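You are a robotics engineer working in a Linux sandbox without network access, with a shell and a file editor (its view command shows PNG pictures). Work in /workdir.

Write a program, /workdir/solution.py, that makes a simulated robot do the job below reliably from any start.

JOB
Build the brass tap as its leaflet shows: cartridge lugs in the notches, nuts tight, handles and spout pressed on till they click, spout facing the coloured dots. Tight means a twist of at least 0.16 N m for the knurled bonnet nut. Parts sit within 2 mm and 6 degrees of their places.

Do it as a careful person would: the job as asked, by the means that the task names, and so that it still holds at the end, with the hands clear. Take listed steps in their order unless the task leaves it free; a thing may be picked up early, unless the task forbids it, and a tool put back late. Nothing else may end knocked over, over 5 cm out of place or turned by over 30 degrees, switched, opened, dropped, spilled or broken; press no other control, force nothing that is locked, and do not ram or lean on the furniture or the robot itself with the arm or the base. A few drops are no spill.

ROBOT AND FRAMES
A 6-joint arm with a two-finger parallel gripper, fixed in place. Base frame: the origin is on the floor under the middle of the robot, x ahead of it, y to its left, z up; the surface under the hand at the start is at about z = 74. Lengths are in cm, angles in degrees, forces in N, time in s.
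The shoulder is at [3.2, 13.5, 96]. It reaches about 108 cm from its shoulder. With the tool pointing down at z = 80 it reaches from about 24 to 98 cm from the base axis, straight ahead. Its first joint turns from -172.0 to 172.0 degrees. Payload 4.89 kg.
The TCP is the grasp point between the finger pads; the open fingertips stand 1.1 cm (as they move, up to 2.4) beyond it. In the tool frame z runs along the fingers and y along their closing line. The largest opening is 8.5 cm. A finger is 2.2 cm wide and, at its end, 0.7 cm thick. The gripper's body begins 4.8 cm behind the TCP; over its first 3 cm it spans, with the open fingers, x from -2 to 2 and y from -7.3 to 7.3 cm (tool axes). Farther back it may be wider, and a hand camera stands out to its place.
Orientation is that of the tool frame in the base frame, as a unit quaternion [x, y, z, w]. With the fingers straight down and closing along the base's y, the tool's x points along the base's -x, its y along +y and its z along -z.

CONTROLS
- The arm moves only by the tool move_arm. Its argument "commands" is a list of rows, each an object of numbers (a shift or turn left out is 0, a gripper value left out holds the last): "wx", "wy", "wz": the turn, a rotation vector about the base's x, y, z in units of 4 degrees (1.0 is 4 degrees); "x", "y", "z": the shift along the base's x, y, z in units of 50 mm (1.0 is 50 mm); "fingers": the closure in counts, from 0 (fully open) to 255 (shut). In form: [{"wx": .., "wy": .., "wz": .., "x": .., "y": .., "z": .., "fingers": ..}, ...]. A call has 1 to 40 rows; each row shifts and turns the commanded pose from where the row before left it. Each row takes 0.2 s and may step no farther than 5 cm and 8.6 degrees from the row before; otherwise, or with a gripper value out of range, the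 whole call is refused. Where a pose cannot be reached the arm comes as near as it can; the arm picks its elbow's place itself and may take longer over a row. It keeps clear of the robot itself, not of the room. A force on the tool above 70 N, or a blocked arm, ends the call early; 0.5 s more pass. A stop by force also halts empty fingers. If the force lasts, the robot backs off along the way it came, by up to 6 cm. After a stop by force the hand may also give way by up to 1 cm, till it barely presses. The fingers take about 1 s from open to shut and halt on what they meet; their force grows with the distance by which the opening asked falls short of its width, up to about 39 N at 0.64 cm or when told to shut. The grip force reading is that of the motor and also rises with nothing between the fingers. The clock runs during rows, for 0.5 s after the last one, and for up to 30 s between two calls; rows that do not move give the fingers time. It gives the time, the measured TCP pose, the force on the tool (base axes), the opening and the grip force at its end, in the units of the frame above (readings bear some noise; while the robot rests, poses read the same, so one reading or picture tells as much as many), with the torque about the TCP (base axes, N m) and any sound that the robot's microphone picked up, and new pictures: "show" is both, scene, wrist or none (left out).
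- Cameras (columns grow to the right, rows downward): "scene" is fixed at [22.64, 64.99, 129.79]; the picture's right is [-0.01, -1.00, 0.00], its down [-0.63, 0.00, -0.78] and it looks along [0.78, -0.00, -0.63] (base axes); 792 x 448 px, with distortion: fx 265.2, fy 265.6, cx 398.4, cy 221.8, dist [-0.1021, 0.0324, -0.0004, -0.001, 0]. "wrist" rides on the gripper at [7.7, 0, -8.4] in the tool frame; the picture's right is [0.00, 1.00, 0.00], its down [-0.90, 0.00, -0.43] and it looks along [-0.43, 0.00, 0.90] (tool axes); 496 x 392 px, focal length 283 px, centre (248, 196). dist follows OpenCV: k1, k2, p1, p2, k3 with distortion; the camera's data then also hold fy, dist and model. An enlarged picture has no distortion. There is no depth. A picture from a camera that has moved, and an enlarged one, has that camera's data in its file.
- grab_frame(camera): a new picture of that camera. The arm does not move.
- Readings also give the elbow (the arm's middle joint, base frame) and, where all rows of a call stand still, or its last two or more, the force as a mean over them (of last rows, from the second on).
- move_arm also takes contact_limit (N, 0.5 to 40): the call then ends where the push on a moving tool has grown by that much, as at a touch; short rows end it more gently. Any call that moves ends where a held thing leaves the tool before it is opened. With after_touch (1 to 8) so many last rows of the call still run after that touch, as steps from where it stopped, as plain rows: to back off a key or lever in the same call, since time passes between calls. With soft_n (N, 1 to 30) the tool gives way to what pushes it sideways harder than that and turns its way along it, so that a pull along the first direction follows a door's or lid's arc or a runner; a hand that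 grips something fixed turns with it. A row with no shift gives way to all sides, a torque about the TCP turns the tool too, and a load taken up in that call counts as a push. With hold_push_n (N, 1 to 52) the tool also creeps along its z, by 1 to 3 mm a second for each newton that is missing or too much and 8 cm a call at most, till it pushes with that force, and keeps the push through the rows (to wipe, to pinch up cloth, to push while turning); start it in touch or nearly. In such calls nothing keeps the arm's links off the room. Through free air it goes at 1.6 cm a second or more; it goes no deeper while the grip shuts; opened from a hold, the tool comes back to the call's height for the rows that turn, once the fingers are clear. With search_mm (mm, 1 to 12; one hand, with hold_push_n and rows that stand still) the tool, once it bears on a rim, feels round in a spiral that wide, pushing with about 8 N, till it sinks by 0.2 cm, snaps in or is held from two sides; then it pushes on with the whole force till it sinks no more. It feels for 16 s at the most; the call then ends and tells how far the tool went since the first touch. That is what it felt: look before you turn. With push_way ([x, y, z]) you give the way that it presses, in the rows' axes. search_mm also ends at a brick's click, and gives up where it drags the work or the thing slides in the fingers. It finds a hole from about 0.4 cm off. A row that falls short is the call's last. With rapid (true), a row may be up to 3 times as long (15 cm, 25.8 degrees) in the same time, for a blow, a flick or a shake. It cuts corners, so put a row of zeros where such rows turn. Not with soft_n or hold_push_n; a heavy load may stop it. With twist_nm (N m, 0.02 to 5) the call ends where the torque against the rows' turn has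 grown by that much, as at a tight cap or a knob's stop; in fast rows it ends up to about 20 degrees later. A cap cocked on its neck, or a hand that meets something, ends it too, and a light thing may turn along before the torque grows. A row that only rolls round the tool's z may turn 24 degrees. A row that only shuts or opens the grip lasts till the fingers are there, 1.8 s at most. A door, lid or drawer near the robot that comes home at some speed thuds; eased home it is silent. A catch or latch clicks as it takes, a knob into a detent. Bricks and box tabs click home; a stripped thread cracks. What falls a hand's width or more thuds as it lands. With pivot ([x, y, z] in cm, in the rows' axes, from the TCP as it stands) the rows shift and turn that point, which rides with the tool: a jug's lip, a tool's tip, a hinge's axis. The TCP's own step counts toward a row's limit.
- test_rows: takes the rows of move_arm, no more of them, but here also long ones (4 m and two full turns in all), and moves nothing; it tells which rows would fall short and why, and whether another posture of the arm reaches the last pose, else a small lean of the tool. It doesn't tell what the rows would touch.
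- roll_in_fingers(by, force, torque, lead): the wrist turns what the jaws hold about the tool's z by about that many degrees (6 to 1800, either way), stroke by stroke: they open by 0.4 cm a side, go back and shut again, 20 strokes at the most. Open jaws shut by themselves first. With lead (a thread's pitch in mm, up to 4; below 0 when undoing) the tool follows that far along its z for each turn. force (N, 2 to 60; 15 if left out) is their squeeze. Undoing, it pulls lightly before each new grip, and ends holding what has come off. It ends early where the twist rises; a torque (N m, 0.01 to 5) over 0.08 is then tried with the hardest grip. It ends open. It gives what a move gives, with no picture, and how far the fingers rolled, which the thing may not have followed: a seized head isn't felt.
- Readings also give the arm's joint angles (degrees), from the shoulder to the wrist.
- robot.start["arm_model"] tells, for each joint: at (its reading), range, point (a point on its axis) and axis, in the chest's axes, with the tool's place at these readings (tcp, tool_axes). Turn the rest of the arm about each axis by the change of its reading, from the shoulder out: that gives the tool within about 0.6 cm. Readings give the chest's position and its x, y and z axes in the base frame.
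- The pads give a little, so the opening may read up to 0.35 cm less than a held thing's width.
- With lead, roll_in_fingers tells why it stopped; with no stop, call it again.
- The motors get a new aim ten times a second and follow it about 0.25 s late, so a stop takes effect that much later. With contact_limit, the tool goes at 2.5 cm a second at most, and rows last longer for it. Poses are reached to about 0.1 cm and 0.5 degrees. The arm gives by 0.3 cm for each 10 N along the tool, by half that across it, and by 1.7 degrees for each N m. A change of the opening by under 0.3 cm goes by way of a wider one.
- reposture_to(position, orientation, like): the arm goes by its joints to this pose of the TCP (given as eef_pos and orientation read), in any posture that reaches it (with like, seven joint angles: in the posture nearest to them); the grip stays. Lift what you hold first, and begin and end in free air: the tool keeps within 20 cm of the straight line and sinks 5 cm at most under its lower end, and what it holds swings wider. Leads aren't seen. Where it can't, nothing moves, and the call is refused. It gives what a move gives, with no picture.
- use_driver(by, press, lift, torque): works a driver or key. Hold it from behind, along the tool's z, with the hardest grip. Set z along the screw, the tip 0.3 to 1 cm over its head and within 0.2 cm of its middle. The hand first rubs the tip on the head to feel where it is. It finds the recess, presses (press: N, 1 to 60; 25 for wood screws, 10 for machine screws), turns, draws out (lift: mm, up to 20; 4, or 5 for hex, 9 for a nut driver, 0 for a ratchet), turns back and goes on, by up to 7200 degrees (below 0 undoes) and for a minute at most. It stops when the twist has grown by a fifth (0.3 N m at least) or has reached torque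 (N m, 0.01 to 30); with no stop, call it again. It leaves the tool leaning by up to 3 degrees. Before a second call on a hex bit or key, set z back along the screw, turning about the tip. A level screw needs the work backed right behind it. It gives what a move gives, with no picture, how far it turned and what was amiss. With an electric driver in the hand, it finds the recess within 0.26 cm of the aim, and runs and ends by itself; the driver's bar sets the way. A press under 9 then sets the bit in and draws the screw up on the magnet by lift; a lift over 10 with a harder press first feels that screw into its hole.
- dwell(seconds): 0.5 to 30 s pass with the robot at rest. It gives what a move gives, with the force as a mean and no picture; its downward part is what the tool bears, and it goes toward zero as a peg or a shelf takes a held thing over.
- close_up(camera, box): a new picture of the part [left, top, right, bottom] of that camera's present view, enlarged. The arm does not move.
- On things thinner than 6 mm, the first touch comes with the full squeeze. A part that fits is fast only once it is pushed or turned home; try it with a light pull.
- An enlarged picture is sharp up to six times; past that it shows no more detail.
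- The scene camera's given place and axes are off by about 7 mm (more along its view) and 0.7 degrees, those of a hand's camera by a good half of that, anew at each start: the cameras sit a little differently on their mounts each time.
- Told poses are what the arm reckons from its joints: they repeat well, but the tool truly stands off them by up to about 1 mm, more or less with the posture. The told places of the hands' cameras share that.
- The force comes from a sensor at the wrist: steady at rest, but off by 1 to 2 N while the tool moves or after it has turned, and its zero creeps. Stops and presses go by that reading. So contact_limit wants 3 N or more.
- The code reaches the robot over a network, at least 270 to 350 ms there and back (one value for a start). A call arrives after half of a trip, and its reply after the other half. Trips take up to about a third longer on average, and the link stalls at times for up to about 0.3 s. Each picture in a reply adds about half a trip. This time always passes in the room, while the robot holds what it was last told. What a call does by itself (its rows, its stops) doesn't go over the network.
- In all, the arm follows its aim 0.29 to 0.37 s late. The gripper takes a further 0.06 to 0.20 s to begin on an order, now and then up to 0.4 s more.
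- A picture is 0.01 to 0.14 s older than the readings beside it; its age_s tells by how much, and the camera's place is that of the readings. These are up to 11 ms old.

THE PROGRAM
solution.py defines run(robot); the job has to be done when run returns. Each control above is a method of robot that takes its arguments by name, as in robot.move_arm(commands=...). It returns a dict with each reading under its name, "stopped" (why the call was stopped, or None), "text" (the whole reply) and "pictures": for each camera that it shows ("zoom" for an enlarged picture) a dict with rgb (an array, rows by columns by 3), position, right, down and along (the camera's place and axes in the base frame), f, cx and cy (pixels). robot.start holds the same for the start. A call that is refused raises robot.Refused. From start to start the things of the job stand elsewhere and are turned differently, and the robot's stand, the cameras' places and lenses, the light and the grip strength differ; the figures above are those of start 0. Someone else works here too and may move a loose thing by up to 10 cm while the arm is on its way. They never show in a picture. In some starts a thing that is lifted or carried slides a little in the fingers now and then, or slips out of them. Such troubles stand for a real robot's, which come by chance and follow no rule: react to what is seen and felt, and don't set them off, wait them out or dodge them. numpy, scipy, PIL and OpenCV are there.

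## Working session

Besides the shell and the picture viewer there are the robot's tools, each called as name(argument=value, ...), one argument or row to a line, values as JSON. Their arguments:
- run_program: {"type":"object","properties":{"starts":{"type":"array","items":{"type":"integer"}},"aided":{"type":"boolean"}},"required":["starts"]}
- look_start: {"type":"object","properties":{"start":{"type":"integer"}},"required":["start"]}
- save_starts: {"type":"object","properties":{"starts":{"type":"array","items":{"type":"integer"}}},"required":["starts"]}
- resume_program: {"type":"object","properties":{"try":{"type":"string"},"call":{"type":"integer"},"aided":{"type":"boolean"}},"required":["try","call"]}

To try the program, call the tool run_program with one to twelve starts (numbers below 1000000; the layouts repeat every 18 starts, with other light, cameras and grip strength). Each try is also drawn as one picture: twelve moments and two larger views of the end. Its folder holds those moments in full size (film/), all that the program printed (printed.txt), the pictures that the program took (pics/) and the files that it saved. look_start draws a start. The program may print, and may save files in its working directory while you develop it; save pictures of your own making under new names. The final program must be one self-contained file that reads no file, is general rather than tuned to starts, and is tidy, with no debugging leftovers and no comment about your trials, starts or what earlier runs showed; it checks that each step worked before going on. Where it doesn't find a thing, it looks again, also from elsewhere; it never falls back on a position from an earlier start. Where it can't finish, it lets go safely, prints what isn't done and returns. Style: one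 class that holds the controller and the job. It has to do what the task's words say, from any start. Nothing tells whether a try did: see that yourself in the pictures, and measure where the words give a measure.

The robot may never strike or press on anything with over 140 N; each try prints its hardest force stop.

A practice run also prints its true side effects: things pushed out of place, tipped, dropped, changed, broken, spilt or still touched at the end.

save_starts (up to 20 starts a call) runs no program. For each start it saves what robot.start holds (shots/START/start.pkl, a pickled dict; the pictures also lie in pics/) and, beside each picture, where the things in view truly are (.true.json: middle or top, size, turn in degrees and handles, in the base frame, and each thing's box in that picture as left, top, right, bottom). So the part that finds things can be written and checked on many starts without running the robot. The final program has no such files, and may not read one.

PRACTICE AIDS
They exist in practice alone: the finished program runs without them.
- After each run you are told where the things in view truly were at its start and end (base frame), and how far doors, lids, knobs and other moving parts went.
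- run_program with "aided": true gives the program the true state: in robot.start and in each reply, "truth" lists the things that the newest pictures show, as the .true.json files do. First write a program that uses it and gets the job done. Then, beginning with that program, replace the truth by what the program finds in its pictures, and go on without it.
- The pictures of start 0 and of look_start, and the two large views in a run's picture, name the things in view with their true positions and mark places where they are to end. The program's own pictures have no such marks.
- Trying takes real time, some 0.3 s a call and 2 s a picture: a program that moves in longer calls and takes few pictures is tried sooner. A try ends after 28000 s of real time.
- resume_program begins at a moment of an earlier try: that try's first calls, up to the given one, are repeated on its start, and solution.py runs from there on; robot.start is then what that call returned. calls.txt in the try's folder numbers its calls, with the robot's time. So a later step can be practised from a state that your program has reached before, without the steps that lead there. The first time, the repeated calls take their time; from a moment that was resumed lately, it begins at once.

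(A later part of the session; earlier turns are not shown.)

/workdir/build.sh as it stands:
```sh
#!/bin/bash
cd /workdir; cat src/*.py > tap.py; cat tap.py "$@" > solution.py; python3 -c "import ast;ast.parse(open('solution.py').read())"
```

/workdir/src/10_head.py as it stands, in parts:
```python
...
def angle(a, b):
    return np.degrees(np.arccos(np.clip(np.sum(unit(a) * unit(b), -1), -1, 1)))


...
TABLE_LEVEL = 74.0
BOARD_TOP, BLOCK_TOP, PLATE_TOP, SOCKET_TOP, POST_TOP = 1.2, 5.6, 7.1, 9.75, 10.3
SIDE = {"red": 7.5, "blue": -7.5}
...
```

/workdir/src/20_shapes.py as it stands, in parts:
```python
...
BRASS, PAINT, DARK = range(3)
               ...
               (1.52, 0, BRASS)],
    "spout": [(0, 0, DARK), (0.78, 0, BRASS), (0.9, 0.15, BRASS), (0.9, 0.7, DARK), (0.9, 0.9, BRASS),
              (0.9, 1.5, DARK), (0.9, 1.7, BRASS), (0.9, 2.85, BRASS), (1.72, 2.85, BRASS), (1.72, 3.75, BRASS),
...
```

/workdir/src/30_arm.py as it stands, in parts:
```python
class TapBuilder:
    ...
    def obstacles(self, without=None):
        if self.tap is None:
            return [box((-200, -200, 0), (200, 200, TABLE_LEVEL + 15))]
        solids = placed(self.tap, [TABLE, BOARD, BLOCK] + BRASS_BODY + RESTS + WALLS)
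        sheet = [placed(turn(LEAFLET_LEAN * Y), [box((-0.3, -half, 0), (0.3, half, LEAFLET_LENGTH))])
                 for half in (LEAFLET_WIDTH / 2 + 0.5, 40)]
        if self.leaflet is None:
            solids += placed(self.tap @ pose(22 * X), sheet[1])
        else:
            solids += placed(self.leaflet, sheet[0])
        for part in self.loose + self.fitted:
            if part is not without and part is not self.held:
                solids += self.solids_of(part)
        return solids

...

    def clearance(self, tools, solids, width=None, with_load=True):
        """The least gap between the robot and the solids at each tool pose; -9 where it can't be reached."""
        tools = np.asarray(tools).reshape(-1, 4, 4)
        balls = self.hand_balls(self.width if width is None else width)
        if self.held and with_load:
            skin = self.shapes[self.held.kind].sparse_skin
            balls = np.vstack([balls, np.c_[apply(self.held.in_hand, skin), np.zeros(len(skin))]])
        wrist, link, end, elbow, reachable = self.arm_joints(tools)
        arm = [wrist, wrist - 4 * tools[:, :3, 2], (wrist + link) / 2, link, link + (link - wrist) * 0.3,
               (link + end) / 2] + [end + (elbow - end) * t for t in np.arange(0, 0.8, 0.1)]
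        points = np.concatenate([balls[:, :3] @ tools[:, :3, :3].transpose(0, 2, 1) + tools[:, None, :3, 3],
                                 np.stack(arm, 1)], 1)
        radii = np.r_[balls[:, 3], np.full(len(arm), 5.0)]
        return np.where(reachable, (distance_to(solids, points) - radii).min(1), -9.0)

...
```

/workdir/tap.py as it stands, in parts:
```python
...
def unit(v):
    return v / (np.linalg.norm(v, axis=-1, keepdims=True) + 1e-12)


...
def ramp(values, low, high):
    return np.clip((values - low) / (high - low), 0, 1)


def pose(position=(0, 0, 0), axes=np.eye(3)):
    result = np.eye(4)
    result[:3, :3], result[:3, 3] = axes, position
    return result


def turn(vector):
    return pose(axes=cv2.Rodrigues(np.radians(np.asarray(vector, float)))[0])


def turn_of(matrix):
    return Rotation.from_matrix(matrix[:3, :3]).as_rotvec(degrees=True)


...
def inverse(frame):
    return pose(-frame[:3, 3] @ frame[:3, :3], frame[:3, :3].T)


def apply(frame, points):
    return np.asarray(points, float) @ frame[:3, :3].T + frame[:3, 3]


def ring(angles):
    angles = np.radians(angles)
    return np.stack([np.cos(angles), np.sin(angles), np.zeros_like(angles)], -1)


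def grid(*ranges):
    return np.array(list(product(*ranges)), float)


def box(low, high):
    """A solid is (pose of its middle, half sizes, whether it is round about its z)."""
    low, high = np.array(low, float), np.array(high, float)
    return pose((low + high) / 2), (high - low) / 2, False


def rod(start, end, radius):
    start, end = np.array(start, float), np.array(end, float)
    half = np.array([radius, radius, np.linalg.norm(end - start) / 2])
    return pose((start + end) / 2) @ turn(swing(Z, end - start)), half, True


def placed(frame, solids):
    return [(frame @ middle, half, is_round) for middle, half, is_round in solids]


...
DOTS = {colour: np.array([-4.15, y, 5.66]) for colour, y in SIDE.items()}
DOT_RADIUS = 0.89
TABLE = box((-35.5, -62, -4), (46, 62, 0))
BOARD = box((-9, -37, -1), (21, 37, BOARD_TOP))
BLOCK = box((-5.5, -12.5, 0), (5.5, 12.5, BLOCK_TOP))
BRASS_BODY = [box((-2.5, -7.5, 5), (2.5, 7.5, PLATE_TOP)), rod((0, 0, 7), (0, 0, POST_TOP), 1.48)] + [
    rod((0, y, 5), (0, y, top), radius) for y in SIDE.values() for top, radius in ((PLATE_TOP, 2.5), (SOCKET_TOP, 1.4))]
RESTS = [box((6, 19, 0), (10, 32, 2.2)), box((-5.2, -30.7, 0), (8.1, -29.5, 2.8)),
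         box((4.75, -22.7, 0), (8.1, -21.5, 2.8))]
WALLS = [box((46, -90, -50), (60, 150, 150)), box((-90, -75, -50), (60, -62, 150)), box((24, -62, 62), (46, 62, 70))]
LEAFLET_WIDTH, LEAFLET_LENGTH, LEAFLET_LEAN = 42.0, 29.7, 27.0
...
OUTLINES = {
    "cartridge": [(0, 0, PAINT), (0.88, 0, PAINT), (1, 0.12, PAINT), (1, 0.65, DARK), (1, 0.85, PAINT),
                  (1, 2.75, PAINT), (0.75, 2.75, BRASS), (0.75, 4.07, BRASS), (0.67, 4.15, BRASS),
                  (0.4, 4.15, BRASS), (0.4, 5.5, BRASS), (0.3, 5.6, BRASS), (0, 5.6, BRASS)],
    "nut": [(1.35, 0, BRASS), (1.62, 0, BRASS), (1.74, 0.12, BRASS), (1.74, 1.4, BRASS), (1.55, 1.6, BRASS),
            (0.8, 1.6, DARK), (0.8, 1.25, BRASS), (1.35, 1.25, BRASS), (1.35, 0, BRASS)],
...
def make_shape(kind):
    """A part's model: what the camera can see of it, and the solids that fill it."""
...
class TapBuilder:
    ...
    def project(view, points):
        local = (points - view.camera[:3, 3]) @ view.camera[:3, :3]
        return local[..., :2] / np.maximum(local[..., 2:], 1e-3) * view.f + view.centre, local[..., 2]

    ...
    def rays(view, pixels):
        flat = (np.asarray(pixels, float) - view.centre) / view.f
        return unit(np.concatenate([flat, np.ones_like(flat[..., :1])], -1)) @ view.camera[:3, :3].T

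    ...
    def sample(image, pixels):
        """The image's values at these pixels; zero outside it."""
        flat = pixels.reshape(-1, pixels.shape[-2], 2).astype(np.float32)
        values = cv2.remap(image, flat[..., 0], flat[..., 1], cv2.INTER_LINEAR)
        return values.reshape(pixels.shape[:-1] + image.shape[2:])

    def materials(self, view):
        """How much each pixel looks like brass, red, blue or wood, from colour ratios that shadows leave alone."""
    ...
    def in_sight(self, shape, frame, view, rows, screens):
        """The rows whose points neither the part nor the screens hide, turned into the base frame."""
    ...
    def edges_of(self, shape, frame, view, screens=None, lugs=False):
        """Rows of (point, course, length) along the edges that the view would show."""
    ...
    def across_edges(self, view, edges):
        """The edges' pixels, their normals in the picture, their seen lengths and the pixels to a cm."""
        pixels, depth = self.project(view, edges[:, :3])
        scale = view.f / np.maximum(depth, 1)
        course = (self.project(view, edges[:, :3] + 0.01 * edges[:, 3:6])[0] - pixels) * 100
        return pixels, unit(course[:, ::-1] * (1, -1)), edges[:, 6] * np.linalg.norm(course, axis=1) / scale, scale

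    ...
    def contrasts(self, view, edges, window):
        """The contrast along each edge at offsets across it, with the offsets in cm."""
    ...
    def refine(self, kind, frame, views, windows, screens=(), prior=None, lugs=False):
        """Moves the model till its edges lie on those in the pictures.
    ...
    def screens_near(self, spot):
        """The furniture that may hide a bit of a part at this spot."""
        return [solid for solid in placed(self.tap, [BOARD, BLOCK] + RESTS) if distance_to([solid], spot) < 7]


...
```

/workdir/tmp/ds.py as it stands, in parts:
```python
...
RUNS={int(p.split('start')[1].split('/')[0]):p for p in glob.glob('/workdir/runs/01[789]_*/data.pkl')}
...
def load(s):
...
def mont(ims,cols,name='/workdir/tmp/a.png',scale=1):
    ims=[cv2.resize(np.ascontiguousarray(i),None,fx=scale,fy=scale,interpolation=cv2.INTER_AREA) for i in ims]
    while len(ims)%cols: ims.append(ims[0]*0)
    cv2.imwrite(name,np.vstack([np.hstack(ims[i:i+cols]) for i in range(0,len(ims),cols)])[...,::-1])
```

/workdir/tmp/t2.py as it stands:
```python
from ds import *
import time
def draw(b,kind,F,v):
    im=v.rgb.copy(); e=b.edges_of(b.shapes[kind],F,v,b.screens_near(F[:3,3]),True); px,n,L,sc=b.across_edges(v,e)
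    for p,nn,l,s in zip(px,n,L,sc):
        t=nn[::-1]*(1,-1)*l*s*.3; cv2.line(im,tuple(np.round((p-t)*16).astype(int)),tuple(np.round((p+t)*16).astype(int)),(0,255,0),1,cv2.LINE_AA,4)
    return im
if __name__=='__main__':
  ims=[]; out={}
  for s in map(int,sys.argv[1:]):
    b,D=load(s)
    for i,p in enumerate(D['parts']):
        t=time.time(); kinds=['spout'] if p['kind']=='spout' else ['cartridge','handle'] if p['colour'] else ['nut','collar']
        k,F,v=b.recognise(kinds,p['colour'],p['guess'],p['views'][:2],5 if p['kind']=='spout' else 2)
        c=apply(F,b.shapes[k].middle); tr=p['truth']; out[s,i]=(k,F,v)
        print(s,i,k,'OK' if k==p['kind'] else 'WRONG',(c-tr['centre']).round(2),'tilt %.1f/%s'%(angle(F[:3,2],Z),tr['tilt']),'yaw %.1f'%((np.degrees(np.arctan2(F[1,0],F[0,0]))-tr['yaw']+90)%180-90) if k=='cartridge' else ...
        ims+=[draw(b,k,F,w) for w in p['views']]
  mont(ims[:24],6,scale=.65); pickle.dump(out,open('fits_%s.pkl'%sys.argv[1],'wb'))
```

View /workdir/tmp/a.png

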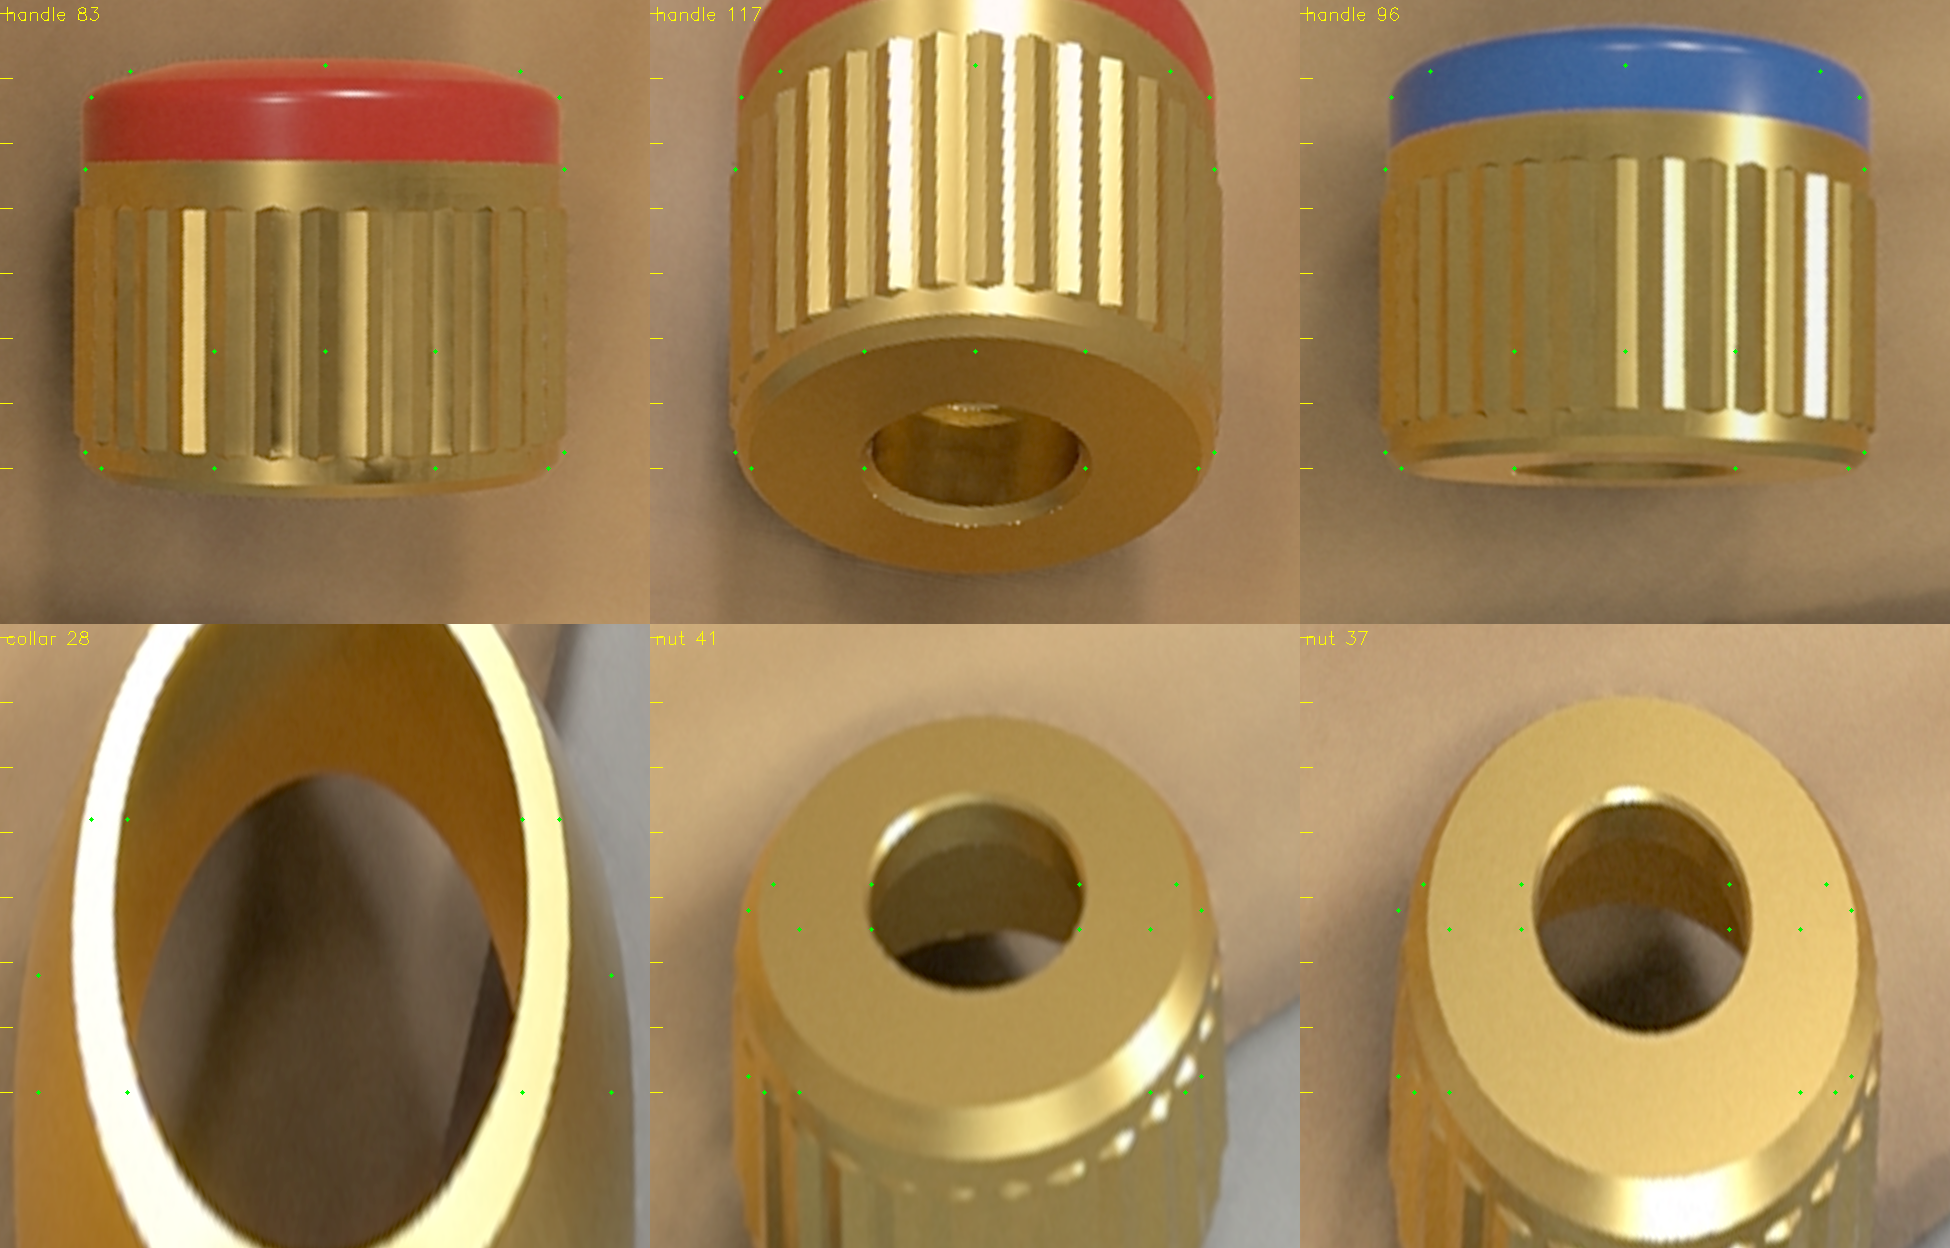

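```bash
cd /workdir/tmp && export OMP_NUM_THREADS=1 OPENBLAS_NUM_THREADS=1 && cat > t5.py <<'E'
from ds import *
fits={}; [fits.update(pickle.load(open(f,'rb'))) for f in ('fits_18.pkl','fits_27.pkl')]
B,P,K=0,1,2
O={"cartridge": [(0, 0, P), (0.88, 0, P), (1, 0.12, P), (1, 0.65, K), (1, 0.85, P),(1, 2.72, P), (0.75, 2.72, B), (0.75, 4.0, B), (0.65, 4.1, B),(0.4, 4.1, B), (0.4, 5.5, B), (0.3, 5.6, B), (0, 5.6, B)],
"nut":[(1.35,0,B),(1.68,0,B),(1.84,0.2,B),(1.84,1.22,B),(1.77,1.42,B),(1.6,1.6,B),(0.82,1.6,K),(0.8,1.25,B),(1.35,1.25,B),(1.35,0,B)],
"handle":[(0,0.9,K),(0.8,0.9,K),(0.85,0,B),(1.7,0,B),(1.88,0.22,B),(1.88,2.0,B),(1.82,2.37,P),(1.82,2.82,P),(1.65,3.0,P),(0,3.1,P)],
"collar":[(1.55,0,B),(2.27,0,B),(2.27,0.9,B),(1.85,2.1,B),(1.55,2.1,B),(1.55,0,B)]}
kind=sys.argv[1]; data=[]
for s in sorted(RUNS):
    b,D=load(s)
    for i,p in enumerate(D['parts']):
        k,F,v=fits[s,i]; tr=p['truth']
        if v[0]<10 or k!=kind: continue
        up=tr['tilt']==0
        if up:
            lvl=b.tap[2,3]+(1.2 if tr['foot_top_z'][0]>75 else 0)
            F=pose(np.r_[apply(F,b.shapes[k].middle)[:2],lvl])@turn(np.degrees(np.arctan2(F[1,0],F[0,0]))*Z)
        data.append([b.tap,F,p['views'],up,F.copy()])
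o=[list(c) for c in O[kind]]
for it in range(6):
    T.OUTLINES[kind]=[tuple(c) for c in o]; sh=b.shapes[kind]=make_shape(kind)
    # tag creases with their corner number
    rh=np.c_[np.hypot(sh.creases[:,0],sh.creases[:,1]),sh.creases[:,2]]; tag=np.linalg.norm(rh[:,None]-np.array(o)[None,:,:2],axis=-1).argmin(1)
    R={j:[] for j in range(len(o))}; dz=[]
    for d in data:
        b.tap,F,views,up,F0=d; scr=b.screens_near(F[:3,3])
        d[1]=F=b.refine(kind,F,views,(.15,.1,.07) if it==0 else (.06,),scr,prior=(F0,(0,0,0),(1,1,.3,.01,.01,10)) if up else None)
        if up: dz.append(F[2,3]-F0[2,3])
        for w in views:
            e=b.in_sight(sh,F,w,np.c_[sh.creases,tag],scr)
            px,n,L,sc=b.across_edges(w,e); c,off=b.contrasts(w,e,.07)
            ap=c[:,1:-1]*(c[:,1:-1]>=np.maximum(c[:,:-2],c[:,2:])); ap=np.minimum(ap,.3)/(1+(off[1:-1]/.035)**2); j=ap.argmax(1); t=off[1:-1][j]; wt=L*ramp(c[np.arange(len(j)),j+1],.03,.2)*(ap.max(1)>0)
            pull=np.c_[n,-np.sum(n*(px-w.centre),1)/w.f]@w.camera[:3,:3].T
            loc=apply(inverse(F),e[:,:3]); out=unit(loc*(1,1,0))@F[:3,:3].T
            A=np.c_[np.sum(pull*out,1),pull@F[:3,2],t,wt,L]
            for q in R: R[q].append(A[e[:,7]==q])
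    msg=[]
    for q in R:
        A=np.vstack(R[q])
        if A[:,3].sum()<8: continue
        x=np.zeros(2)
        for _ in range(5):
            w_=A[:,3]/(1+((A[:,2]-A[:,:2]@x)/.025)**2); x=np.linalg.solve(A[:,:2].T@(A[:,:2]*w_[:,None])+np.eye(2)*.5,A[:,:2].T@(A[:,2]*w_))
        o[q][0]+=x[0]; o[q][1]+=x[1]; msg.append((q,round(A[:,3].sum()/A[:,4].sum(),2),round(w_.sum()/A[:,3].sum(),2)))
    if O[kind][0][:2]==O[kind][-1][:2]: o[-1][:2]=o[0][:2]
print(kind,'dz',np.mean(dz).round(3),[tuple(round(float(v),2) for v in c[:2]) for c in o]); print([tuple(map(float,m)) for m in msg])
E
(python3 t5.py nut; python3 t5.py collar) & (python3 t5.py handle; python3 t5.py cartridge); wait
```

```text
nut dz -0.039 [(1.36, 0.16), (1.81, 0.03), (1.81, 0.04), (1.82, 1.2), (1.8, 1.41), (1.66, 1.59), (0.81, 1.53), (0.8, 1.25), (1.35, 1.25), (1.36, 0.16)]
[(0.0, 0.95, 0.68), (1.0, 0.81, 0.78), (2.0, 0.81, 0.76), (3.0, 0.82, 0.66), (4.0, 0.94, 0.75), (5.0, 0.87, 0.74), (6.0, 0.99, 0.75), (7.0, 0.91, 0.67)]
handle dz -0.074 [(0.0, 0.9), (0.8, 0.9), (0.89, -0.01), (1.8, 0.03), (1.85, 0.13), (1.88, 2.0), (1.83, 2.35), (1.84, 2.8), (1.77, 2.95), (0.0, 3.1)]
[(2.0, 0.89, 0.78), (3.0, 0.95, 0.75), (4.0, 0.75, 0.74), (5.0, 0.67, 0.63), (6.0, 0.98, 0.72), (7.0, 0.92, 0.73), (8.0, 0.82, 0.62)]
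collar dz -0.059 [(1.54, 0.08), (2.28, -0.03), (2.32, 0.66), (1.85, 2.09), (1.56, 2.1), (1.54, 0.08)]
[(0.0, 0.94, 0.78), (1.0, 0.84, 0.81), (2.0, 0.48, 0.57), (3.0, 0.93, 0.78), (4.0, 0.97, 0.8)]
cartridge dz -0.071 [(0.0, 0.0), (0.97, 0.09), (0.98, 0.11), (1.01, 0.67), (1.01, 0.83), (1.0, 2.7), (0.73, 2.71), (0.75, 3.99), (0.65, 4.14), (0.39, 4.1), (0.39, 5.49), (0.3, 5.62), (0.0, 5.6)]
[(1.0, 0.97, 0.78), (2.0, 0.97, 0.78), (3.0, 0.96, 0.82), (4.0, 0.95, 0.77), (5.0, 0.8, 0.74), (6.0, 0.9, 0.74), (7.0, 0.94, 0.73), (8.0, 0.83, 0.7), (9.0, 0.84, 0.72), (10.0, 0.9, 0.72), (11.0, 0.8, 0.69)]
```

```bash
cd /workdir && export OMP_NUM_THREADS=1 OPENBLAS_NUM_THREADS=1 && python3 - <<'E'
p='src/20_shapes.py'; s=open(p).read()
a=s.index('    "cartridge": ['); b=s.index('    "spout": [')
s=s[:a]+'''    "cartridge": [(0, 0, PAINT), (0.97, 0.08, PAINT), (1.01, 0.67, DARK), (1.01, 0.84, PAINT), (1, 2.7, PAINT),
                  (0.74, 2.7, BRASS), (0.75, 4, BRASS), (0.65, 4.12, BRASS), (0.4, 4.1, BRASS), (0.4, 5.49, BRASS),
                  (0.3, 5.6, BRASS), (0, 5.6, BRASS)],
    "nut": [(1.4, 0.05, BRASS), (1.8, 0.03, BRASS), (1.83, 1.2, BRASS), (1.8, 1.41, BRASS), (1.66, 1.6, BRASS),
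            (0.81, 1.55, DARK), (0.8, 1.25, BRASS), (1.35, 1.25, BRASS), (1.4, 0.05, BRASS)],
    "handle": [(0, 1.5, DARK), (0.8, 1.5, DARK), (0.88, 0, BRASS), (1.79, 0.02, BRASS), (1.86, 0.16, BRASS),
               (1.88, 2, BRASS), (1.83, 2.35, PAINT), (1.84, 2.8, PAINT), (1.76, 2.95, PAINT), (0, 3.1, PAINT)],
    "collar": [(1.55, 0.05, BRASS), (2.28, 0, BRASS), (2.3, 0.7, BRASS), (1.85, 2.1, BRASS), (1.56, 2.1, BRASS),
               (1.55, 0.05, BRASS)],
'''+s[b:]
s=s.replace('2.33','2.32').replace('2.75','2.7')
open(p,'w').write(s)
E
sed -i 's/POST_TOP = 1.2, 5.6/POST_TOP = 1.17, 5.6/' src/10_head.py; ./build.sh; cd tmp; (python3 t2.py 18 19 20 21 22 23 24 25 26 > o1.txt & python3 t2.py 27 28 29 30 31 32 33 34 35 > o2.txt; wait); cat > st.py <<'E'
from ds import *
fits={}; [fits.update(pickle.load(open(f,'rb'))) for f in ('fits_18.pkl','fits_27.pkl')]
S={}
for s in sorted(RUNS):
    D=pickle.load(open(RUNS[s],'rb'))
    for i,p in enumerate(D['parts']):
        k,F,v=fits[s,i]; tr=p['truth']
        if p['after']['centre']!=tr['centre']: continue
        e=abs(angle(F[:3,2],Z)-tr['tilt'])
        if e>3 or k not in tr['name']: print(s,i,k,tr['tilt'],round(e,1),np.round(v,2))
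        S.setdefault(k,[]).append([e,v[1],v[2],(F[2,3]-D['tap'][2,3]-(1.17 if tr['foot_top_z'][0]>75 else 0)) if tr['tilt']==0 else np.nan])
for k,a in S.items(): a=np.array(a); print(k,'tilt mean/max',a[:,0].mean().round(1),a[:,0].max().round(1),'edge min',a[:,1].min().round(2),'col min',a[:,2].min().round(2),'dz',np.nanmean(a[:,3]).round(2),np.nanstd(a[:,3]).round(2))
E
python3 st.py 2>/dev/null
cat > t6.py <<'E'
from ds import *
fits={}; [fits.update(pickle.load(open(f,'rb'))) for f in ('fits_18.pkl','fits_27.pkl')]
ims=[]
for s in (31,21,29):
    b,D=load(s); i=[i for i,p in enumerate(D['parts']) if p['kind']=='spout'][0]; k,F,v=fits[s,i]; w=D['parts'][i]['views'][0]; sc=45
    xs=np.arange(-11.5,2.5,1/sc); hs=np.arange(22.5,-1,-1/sc); P=X*xs[None,:,None]+hs[:,None,None]*Z
    px=b.project(w,apply(F,P))[0].astype(np.float32); im=cv2.remap(w.rgb,px[...,0],px[...,1],cv2.INTER_CUBIC)
    e=b.edges_of(b.shapes[k],F,w); q=b.project(w,e[:,:3])[0]; r=b.rays(w,q); Fi=inverse(F); o=apply(Fi,w.camera[:3,3]); r=r@Fi[:3,:3].T; L=o-r*o[1]/r[:,1:2]
    for l in L: cv2.circle(im,(int((l[0]+11.5)*sc),int((22.5-l[2])*sc)),1,(0,255,0),-1)
    ims.append(im); print((inverse(b.tap)@F).round(2)[:3].tolist())
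mont(ims,3)
E
python3 t6.py
```

```text
30 5 handle 23 8.1 [54.11  0.79  0.86]
spout tilt mean/max 0.2 0.5 edge min 0.84 col min 0.44 dz nan nan
collar tilt mean/max 0.2 0.7 edge min 0.75 col min 0.46 dz -0.03 0.06
nut tilt mean/max 0.6 1.9 edge min 0.85 col min 0.56 dz -0.03 0.05
handle tilt mean/max 0.7 8.1 edge min 0.78 col min 0.64 dz -0.06 0.05
cartridge tilt mean/max 0.2 0.7 edge min 0.83 col min 0.4 dz -0.05 0.04
[[1.0, -0.0, -0.01, 6.59], [-0.01, 0.01, -1.0, -16.02], [0.0, 1.0, 0.01, 3.11]]
[[1.0, 0.01, -0.01, 6.71], [-0.01, 0.01, -1.0, -16.03], [-0.01, 1.0, 0.01, 3.1]]
[[1.0, -0.0, -0.0, 6.48], [-0.0, 0.0, -1.0, -16.06], [0.0, 1.0, 0.0, 3.11]]
```

View /workdir/tmp/a.png

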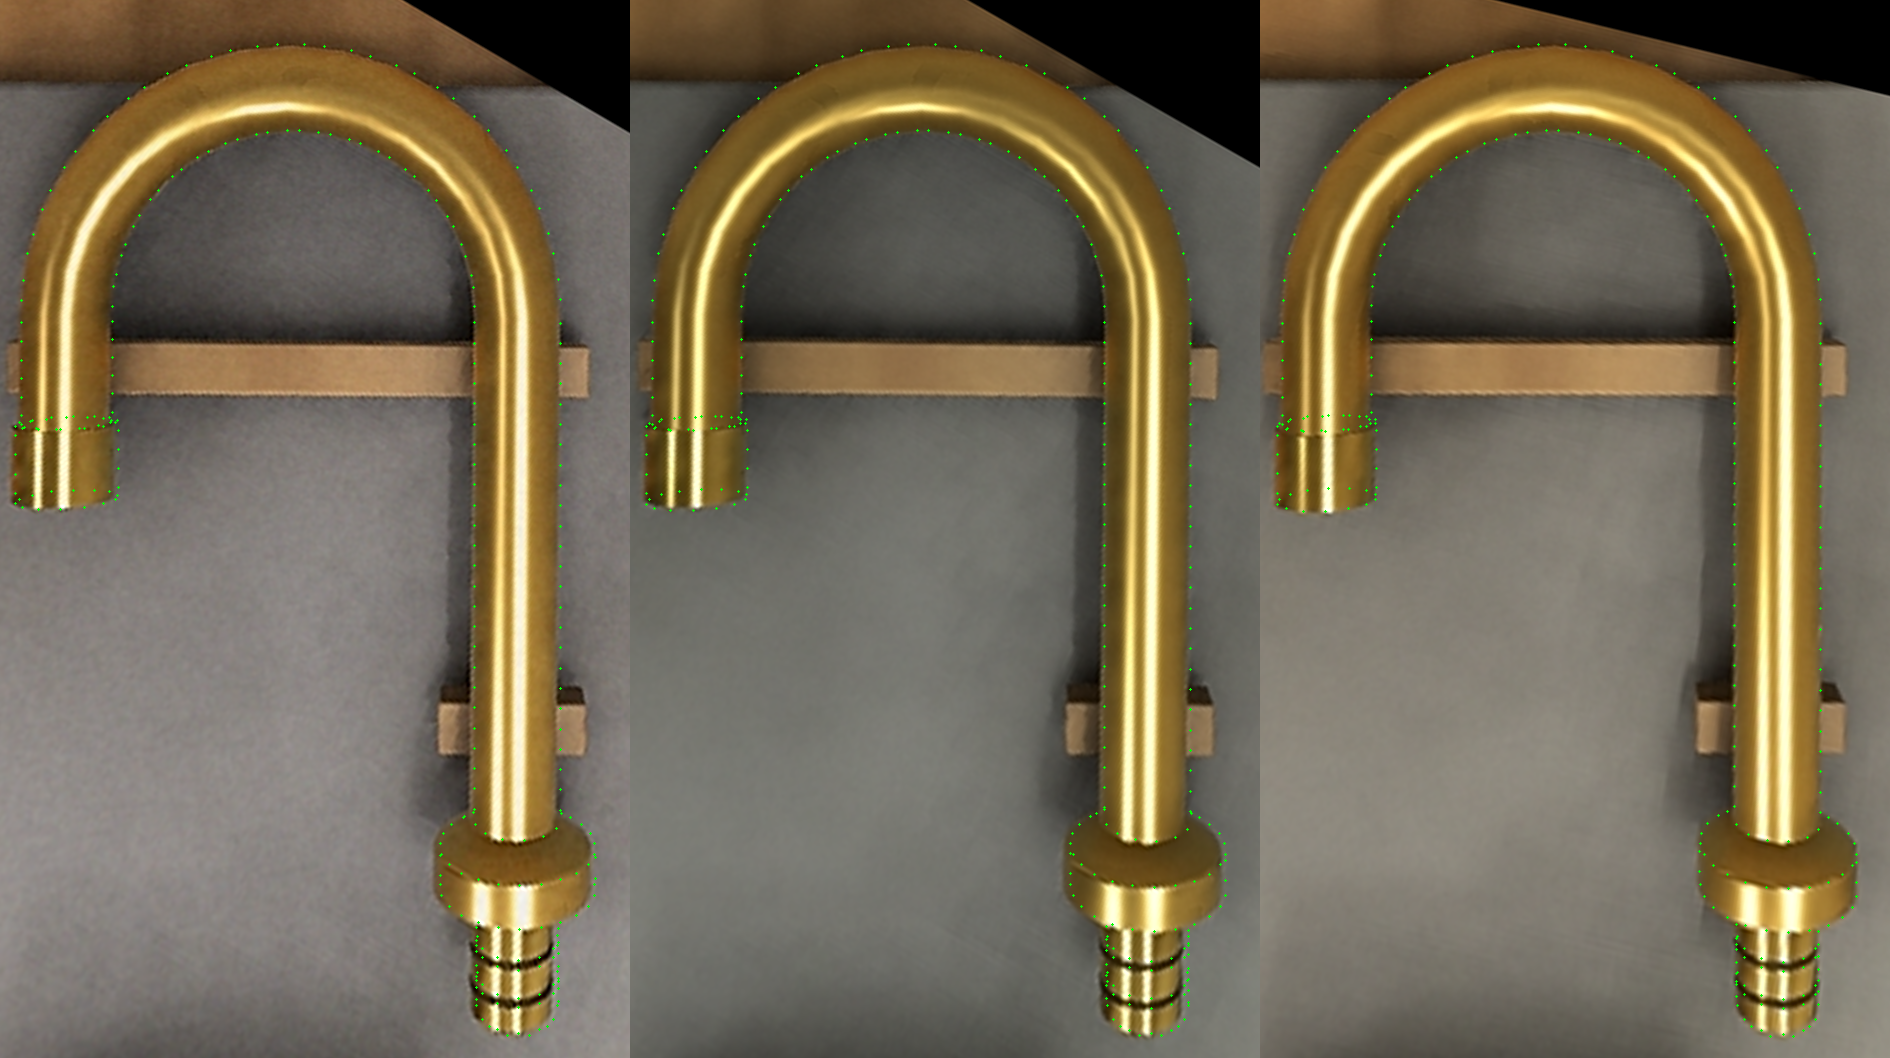

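```bash
cd /workdir && export OMP_NUM_THREADS=1 OPENBLAS_NUM_THREADS=1
cat > src/60_find.py <<'E'

    # ------------------------------------------------------------------ finding the loose parts

    def find_leaflet(self, views):
        """Places the leaflet where its white paper stands out best from the table round its lower end."""
        half = LEAFLET_WIDTH / 2
        inside, outside = (apply(turn(LEAFLET_LEAN * Y), np.vstack([
            grid((0,), np.arange(-20, 21, 2), (0.1 + inset,)), grid((0,), (inset - half, half - inset), range(1, 12))]))
            for inset in (0.35, -0.45))
        frames = np.array([self.tap @ pose((x, y, 0)) @ turn(yaw * Z) for x, y, yaw in
                           product(np.arange(21.5, 29, 0.4), np.arange(-14, 14, 0.5), range(-7, 8))])
        scores = np.zeros(len(frames))
        for view in views:
            blue = cv2.GaussianBlur(view.rgb[..., 2].astype(np.float32), (0, 0), 1) + 1
            paper, beside = (self.sample(blue, self.project(
                view, points @ frames[:, :3, :3].transpose(0, 2, 1) + frames[:, None, :3, 3])[0]) for points in (inside, outside))
            scores += np.sum(np.clip(paper - beside, -60, 60) * (np.minimum(paper, beside) > 45), 1)
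        if scores.max() > 900:
            self.leaflet = frames[scores.argmax()]

    def covered(self, view, solids, margin):
        """The pixels that these solids may fill."""
        mask = np.zeros(view.rgb.shape[:2], np.uint8)
        rims = ring(np.arange(0, 360, 22.5))
        for middle, half, is_round in solids:
            points = np.vstack([rims - Z, rims + Z]) if is_round else grid(*[np.linspace(-1, 1, 9)] * 3)
            pixels, depth = self.project(view, apply(middle, points * (half + margin)))
            if np.sum(depth > 2) > 2:
                cv2.fillConvexPoly(mask, cv2.convexHull(np.round(pixels[depth > 2]).astype(np.int32)), 1)
        return mask > 0

    def strangeness(self, view, points, size):
        """How much brass and paint that no known thing explains the view shows round each point."""
        found = {name: image > 0.5 for name, image in self.materials(view).items()}
        known = self.covered(view, placed(self.tap, BRASS_BODY + [rod(dot - 0.1 * Z, dot, DOT_RADIUS) for dot in DOTS.values()])
                             + [solid for part in self.loose + self.fitted for solid in self.solids_of(part)], 0.35)
        known |= self.covered(view, self.leaflet_solids(), 0.8)
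        scale = view.f / np.median(np.linalg.norm(points - view.camera[:3, 3], axis=1).min() + 1)
        telling = (found["brass"] | found["blue"]) & ~known
        count, blobs = cv2.connectedComponents((telling | (found["red"] | found["glare"]) & ~known).astype(np.uint8))
        areas = [np.bincount(blobs[mask], minlength=count) / scale ** 2 for mask in (telling, found["red"])]
        keep = (areas[0] > 0.12) | (areas[1] > 4.5)
        keep[0] = False
        shrink = min(1.0, 3 / (size * scale))
        mask = cv2.resize(keep[blobs].astype(np.float32), None, fx=shrink, fy=shrink, interpolation=cv2.INTER_AREA)
        mask = cv2.GaussianBlur(mask, (0, 0), size * scale * shrink, borderType=cv2.BORDER_CONSTANT)
        pixels = (self.project(view, points)[0] + 0.5) * shrink - 0.5
        return np.concatenate([self.sample(mask, piece) for piece in np.array_split(pixels, len(pixels) // 30000 + 1)])
E
python3 - <<'E'
p='src/30_arm.py'; s=open(p).read()
a=s.index("        solids = placed(self.tap, [TABLE, BOARD"); b=s.index("    def clearance")
s=s[:a]+'''        solids = placed(self.tap, [TABLE, BOARD, BLOCK] + BRASS_BODY + RESTS + WALLS) + self.leaflet_solids()
        return solids + [solid for part in self.loose + self.fitted if part is not without for solid in self.solids_of(part)]

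    def leaflet_solids(self):
        """The leaflet, or all the room that it may take up while it hasn't been seen."""
        frame, half = (self.tap @ pose(22 * X), 40) if self.leaflet is None else (self.leaflet, LEAFLET_WIDTH / 2 + 0.5)
        return placed(frame @ turn(LEAFLET_LEAN * Y), [box((-0.3, -half, 0), (0.3, half, LEAFLET_LENGTH))])

    def solids_of(self, part):
        return placed(part.pose, self.shapes[part.kind].solids)

'''+s[b:]
open(p,'w').write(s)
E
./build.sh; cd tmp; cat > t7.py <<'E'
from ds import *
import time
fits={}; [fits.update(pickle.load(open(f,'rb'))) for f in ('fits_18.pkl','fits_27.pkl')]
ims=[]
for s in sorted(RUNS):
    b,D=load(s); t=time.time(); b.find_leaflet(D['survey']); t=time.time()-t
    L=[q for q in D['things'] if 'leaflet' in q['name']]
    c=apply(b.leaflet@turn(27*Y),(0,0,29.7/2)) if b.leaflet is not None else np.zeros(3)
    msg='%d leaf %s %s %.1fs'%(s,(c-L[0]['centre']).round(1) if L else None, round(turn_of(b.leaflet)[2]-90-L[0]['yaw']) if L else '',t)
    G=apply(b.tap,grid(np.arange(-30,44,.4),np.arange(-58,58,.4),(2.4,)))
    m=np.max([b.strangeness(v,G,4.) for v in D['survey']],0); sp=[p for p in D['parts'] if p['kind']=='spout'][0]
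    msg+=' spout %.2f %s'%(m.max(),(G[m.argmax()]-sp['truth']['centre']).round(1)[:2])
    i=[i for i,p in enumerate(D['parts']) if p['kind']=='spout'][0]; b.loose=[Record(kind='spout',pose=fits[s,i][1])]
    todo={i:p for i,p in enumerate(D['parts']) if p['kind']!='spout'}; rej=np.ones(len(G))
    for _ in range(12):
        m=np.max([b.strangeness(v,G,1.2) for v in D['survey']],0)*rej
        if m.max()<.08: break
        g=G[m.argmax()]; d={i:np.linalg.norm((g-p['truth']['centre'])[:2]) for i,p in todo.items()}; i=min(d,key=d.get) if d else None
        if i is not None and d[i]<3.5: msg+=' %s%.2f/%.1f'%(todo[i]['kind'][:3],m.max(),d[i]); b.loose.append(Record(kind=todo.pop(i)['kind'],pose=fits[s,i][1]))
        else: msg+=' FALSE%.2f%s'%(m.max(),apply(inverse(b.tap),g)[:2].round()); rej*=np.linalg.norm(G-g,axis=1)>3
    print(msg,'MISSED' if todo else '',[p['truth']['name'] for p in todo.values()] or '')
E
python3 t7.py
```

```text
18 leaf [-2.  -1.8 -0. ] 0 0.7s spout 0.22 [ 5.2 -6.4] col0.85/1.0 han0.80/0.8 han0.64/0.6 nut0.55/0.4 nut0.42/0.4 car0.26/0.2 car0.17/1.0  
19 leaf [-3.1  0.1 -0. ] 0 0.7s spout 0.24 [-0.1 -8.7] han0.77/0.5 han0.69/0.8 nut0.65/0.6 nut0.56/0.7 col0.41/0.8 car0.33/0.0 car0.19/0.3  
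20 leaf [-3.2  0.3 -0.1] 0 0.7s spout 0.25 [ 0.1 -7.8] col0.86/1.0 han0.81/1.0 han0.72/0.6 nut0.52/0.1 nut0.42/0.3 car0.38/0.3 FALSE0.27[17. 13.] car0.16/0.8 FALSE0.15[19. 11.] FALSE0.12[18. 16.] FALSE0.11[20. 14.] FALSE0.09[16. 10.]  
21 leaf [-2.9 -0.1 -0.1] 1 0.6s spout 0.27 [-0.3 -8.5] han0.81/0.2 han0.76/0.9 nut0.64/0.5 nut0.50/0.3 col0.47/1.0 car0.32/0.7 car0.22/1.2  
22 leaf [-3.   0.2 -0. ] 0 0.6s spout 0.26 [ 0.1 -8.6] han0.70/0.2 nut0.63/0.3 han0.61/1.1 nut0.56/1.1 col0.53/0.6 car0.50/1.6 car0.19/0.3  
23 leaf [-3.1  0.2 -0. ] 1 0.7s spout 0.23 [ 0.5 -8.6] han0.75/0.4 han0.73/0.4 nut0.56/0.9 col0.55/1.8 nut0.44/0.4 car0.40/0.2 car0.26/1.6  
24 leaf [-2.8  0.1 -0.1] 0 0.6s spout 0.23 [ 0.5 -8.6] han0.70/0.3 nut0.63/1.4 han0.63/0.6 nut0.57/0.7 col0.45/1.5 car0.42/0.4 car0.13/0.7  
25 leaf [-2.8  0.5 -0.1] 1 0.7s spout 0.23 [ 0.3 -8.1] han0.77/0.6 han0.75/0.6 col0.55/1.8 nut0.48/0.2 nut0.46/0.5 car0.29/0.3 car0.16/2.0  
26 leaf [-2.8  0.5 -0.1] 0 0.6s spout 0.26 [-1.1 -8.1] han0.63/0.9 nut0.58/0.3 han0.58/0.7 col0.51/1.1 nut0.49/0.1 car0.46/0.6 car0.17/0.7  
27 leaf [-2.8  0.3 -0.1] 0 0.7s spout 0.26 [-0.1 -8.5] han0.76/0.9 han0.75/0.4 nut0.65/1.0 nut0.52/0.2 col0.47/1.3 car0.31/0.4 car0.23/1.4  
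28 leaf [-2.9 -0.2 -0.1] 0 0.6s spout 0.23 [-1.3 -7.8] han0.81/0.6 han0.71/0.5 nut0.54/0.2 car0.52/0.1 nut0.48/1.3 car0.32/0.2 col0.28/1.6 FALSE0.16[ 13. -33.]  
29 leaf [-2.8  0.1  0. ] -1 0.7s spout 0.27 [-1.1 -7.8] han0.66/0.8 nut0.65/0.6 han0.55/0.4 nut0.52/0.4 col0.48/0.9 car0.41/0.6 car0.15/1.0  
30 leaf [-2.8  0.5  0. ] 0 0.7s spout 0.23 [-0.4 -8.7] han0.79/0.4 han0.76/0.6 col0.55/1.7 nut0.53/0.4 nut0.39/0.3 car0.33/0.2 car0.16/1.1  
31 leaf [-2.8  0.4 -0. ] 0 0.7s spout 0.23 [-0.1 -8.6] han0.77/0.1 han0.67/0.5 col0.60/2.1 nut0.52/0.7 car0.41/2.0 nut0.36/0.2 car0.35/0.2  
32 leaf [-2.9  0.6 -0.1] 0 0.7s spout 0.25 [-0.7 -8.5] han0.75/0.8 han0.60/0.3 car0.50/0.3 car0.50/0.3 nut0.48/0.0 nut0.43/0.2 col0.43/0.9  
33 leaf [-2.8  0.2 -0.1] 0 0.7s spout 0.23 [ 0.1 -8.3] han0.71/0.8 col0.61/1.7 nut0.56/1.4 han0.54/0.5 nut0.45/0.8 car0.31/0.2 car0.15/0.8  
34 leaf [-2.8  0.2 -0.1] 0 0.8s spout 0.24 [-0.6 -8.7] han0.80/1.0 han0.62/0.8 nut0.42/0.5 nut0.41/0.5 car0.40/0.2 col0.37/1.3 car0.25/1.0  
35 leaf [-2. -2.  0.] 0 0.7s spout 0.25 [ 5.8 -6.3] han0.79/0.5 han0.69/0.3 nut0.65/0.4 nut0.50/0.4 car0.45/0.4 col0.40/1.0 car0.24/1.7  
```

```bash
cd /workdir/tmp && export OMP_NUM_THREADS=1 OPENBLAS_NUM_THREADS=1 && cat > t8.py <<'E'
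from ds import *
ims=[]
for s in (28,18):
    b,D=load(s); b.find_leaflet(D['survey'])
    for v in D['survey'][3:]:
        m=b.covered(v,b.leaflet_solids()+placed(b.tap,RESTS),0).astype(np.uint8); im=v.rgb.copy()
        cv2.drawContours(im,cv2.findContours(m,cv2.RETR_LIST,cv2.CHAIN_APPROX_NONE)[0],-1,(0,255,0),1)
        for sol in (BOARD,BLOCK):
            m=b.covered(v,placed(b.tap,[sol]),0).astype(np.uint8); cv2.drawContours(im,cv2.findContours(m,cv2.RETR_LIST,cv2.CHAIN_APPROX_NONE)[0],-1,(255,0,255),1)
        ims.append(im)
    print([q for q in D['things'] if 'leaflet' in q['name']])
mont(ims,3)
E
python3 t8.py
```

```text
[{'name': 'tap leaflet', 'centre': [105.5, 18.3, 87.3], 'size': [42.0, 19.3, 26.5], 'yaw': -87.0, 'tilt': 0, 'foot_top_z': [74.0, 100.5]}]
[{'name': 'tap leaflet', 'centre': [81.9, 53.5, 87.3], 'size': [42.0, 19.3, 26.5], 'yaw': -41.0, 'tilt': 0, 'foot_top_z': [74.0, 100.5]}]
```

View /workdir/tmp/a.png

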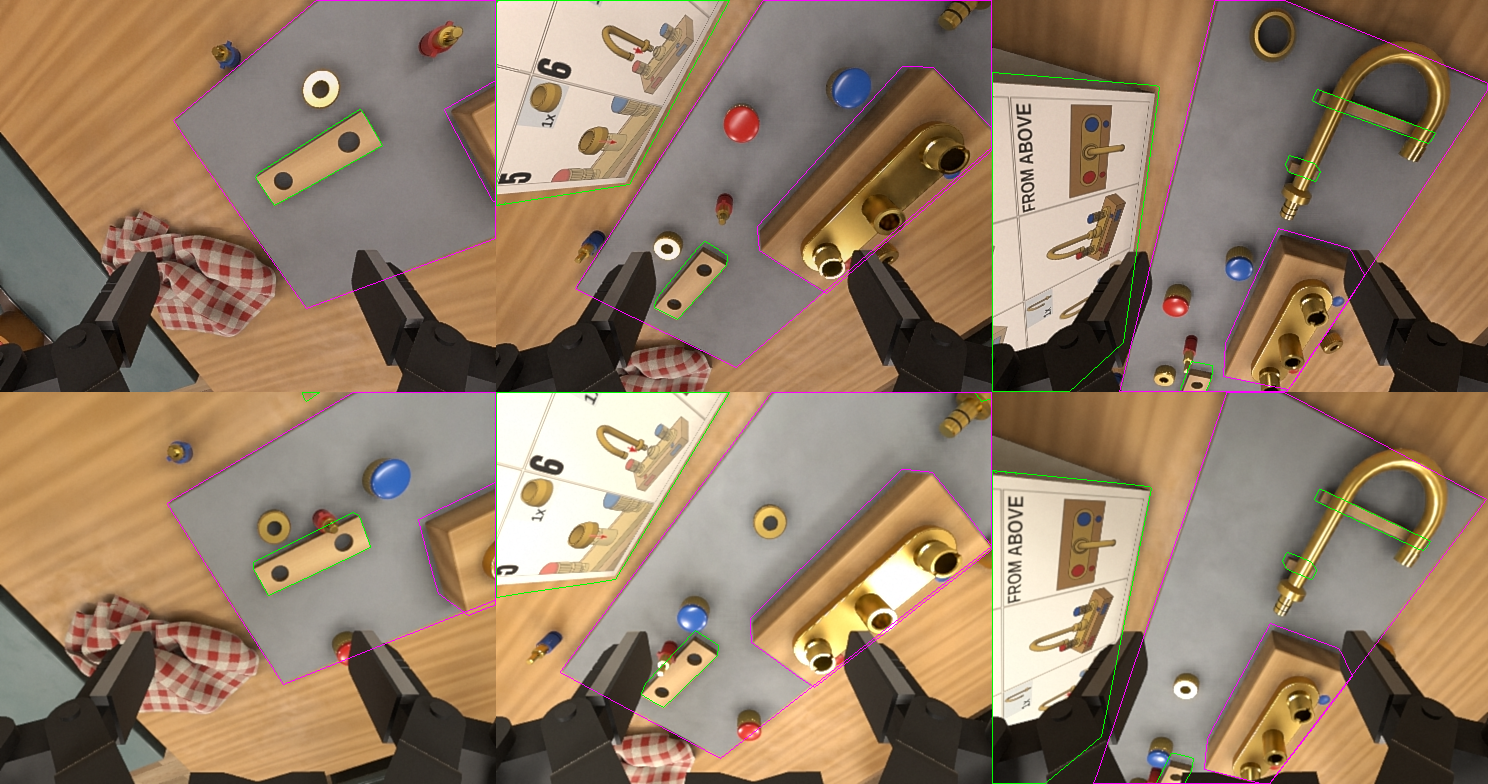

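```bash
cd /workdir && grep -h "search_mm\|hold_push\|soft_n" runs/0{08,09,10,11,12,13,14,15,16}*/solution.py | sort -u | cut -c1-220; grep -h -i "search\|spiral\|felt\|snap\|twist\|left the tool" runs/0{08,09,10,11,12,13,14,15,16}*/printed.txt | sort -u | cut -c1-330 | head -24; python3 -c "
import pickle;d=pickle.load(open('shots/0/start.pkl','rb'));print(d.keys())"
```

```text
    r=b.take(robot.move_arm(commands=[{}]*10,hold_push_n=15,search_mm=2)); b.show('search'); b.hand('e_in')
roll 175.9 [56.91, 3.97, 85.47] [  0.2  -0.2 -43.3] F [-0.1, -0.1, 1.0] T [0.02, 0.01, 0.04] w 5.36 0.0 ['mean force: [-0.06, -0.11, 0.93]', 'fingers rolled: 741.0', 'strokes: 7', 'stopped: the twist at the wrist rose to the torque asked for']
roll 190.1 [56.91, 3.97, 85.49] [  0.1  -0.2 -43.1] F [-0.1, 0.4, 0.9] T [-0.04, 0.01, 0.01] w 5.24 0.2 ['mean force: [-0.19, 0.34, 0.78]', 'fingers rolled: 0.0', 'strokes: 2', 'stopped: the twist at the wrist rose to the torque asked for']
search 43.2 [56.91, 3.78, 86.64] [ 1.  -1.5 91.5] F [-0.2, 0.4, -0.2] T [-0.01, -0.1, 0.01] w 1.48 27.3 ['mean force: [-0.92, 0.9, 7.9]', 'the tool went since the first touch: [-0.02, -0.21, -0.08]', 'stopped in row 10: it sank and bears again, or is held from two sides; the commanded pose is now the measured one']
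touch 214.1 [56.89, 3.98, 87.76] [-0.2  0.1  0. ] F [-3.4, 0.1, -1.4] T [0.04, -0.08, -0.01] w 3.65 26.8 ['heard: snap', "stopped in row 13: the force on the tool changed by as much as was asked; the commanded pose now lies on the row's line, as far along as the tool got"]
touch 293.4 [56.95, 12.2, 91.9] [-35.7 -35.4 -85.2] F [-0.2, 2.3, -6.7] T [-0.02, -0.23, 0.03] w 1.88 27.4 ['heard: snap', "stopped in row 15: the force on the tool changed by as much as was asked; the commanded pose now lies on the row's line, as far along as the tool got"]
up 56.9 [61.25, 13.99, 94.29] [ 0.  -0.3  0.3] F [0.0, 0.1, 2.5] T [-0.08, 0.04, 0.05] w 0.0 22.1 ['heard: thud', 'stopped in row 8: the held thing left the tool; the commanded pose is now the measured one']
dict_keys(['stopped', 'text', 'time_s', 'eef_pos', 'orientation', 'ft_force', 'torque', 'width', 'grasp_force', 'joint angles', 'elbow', 'chest position', 'chest axes', 'pictures', 'arm_model'])
```

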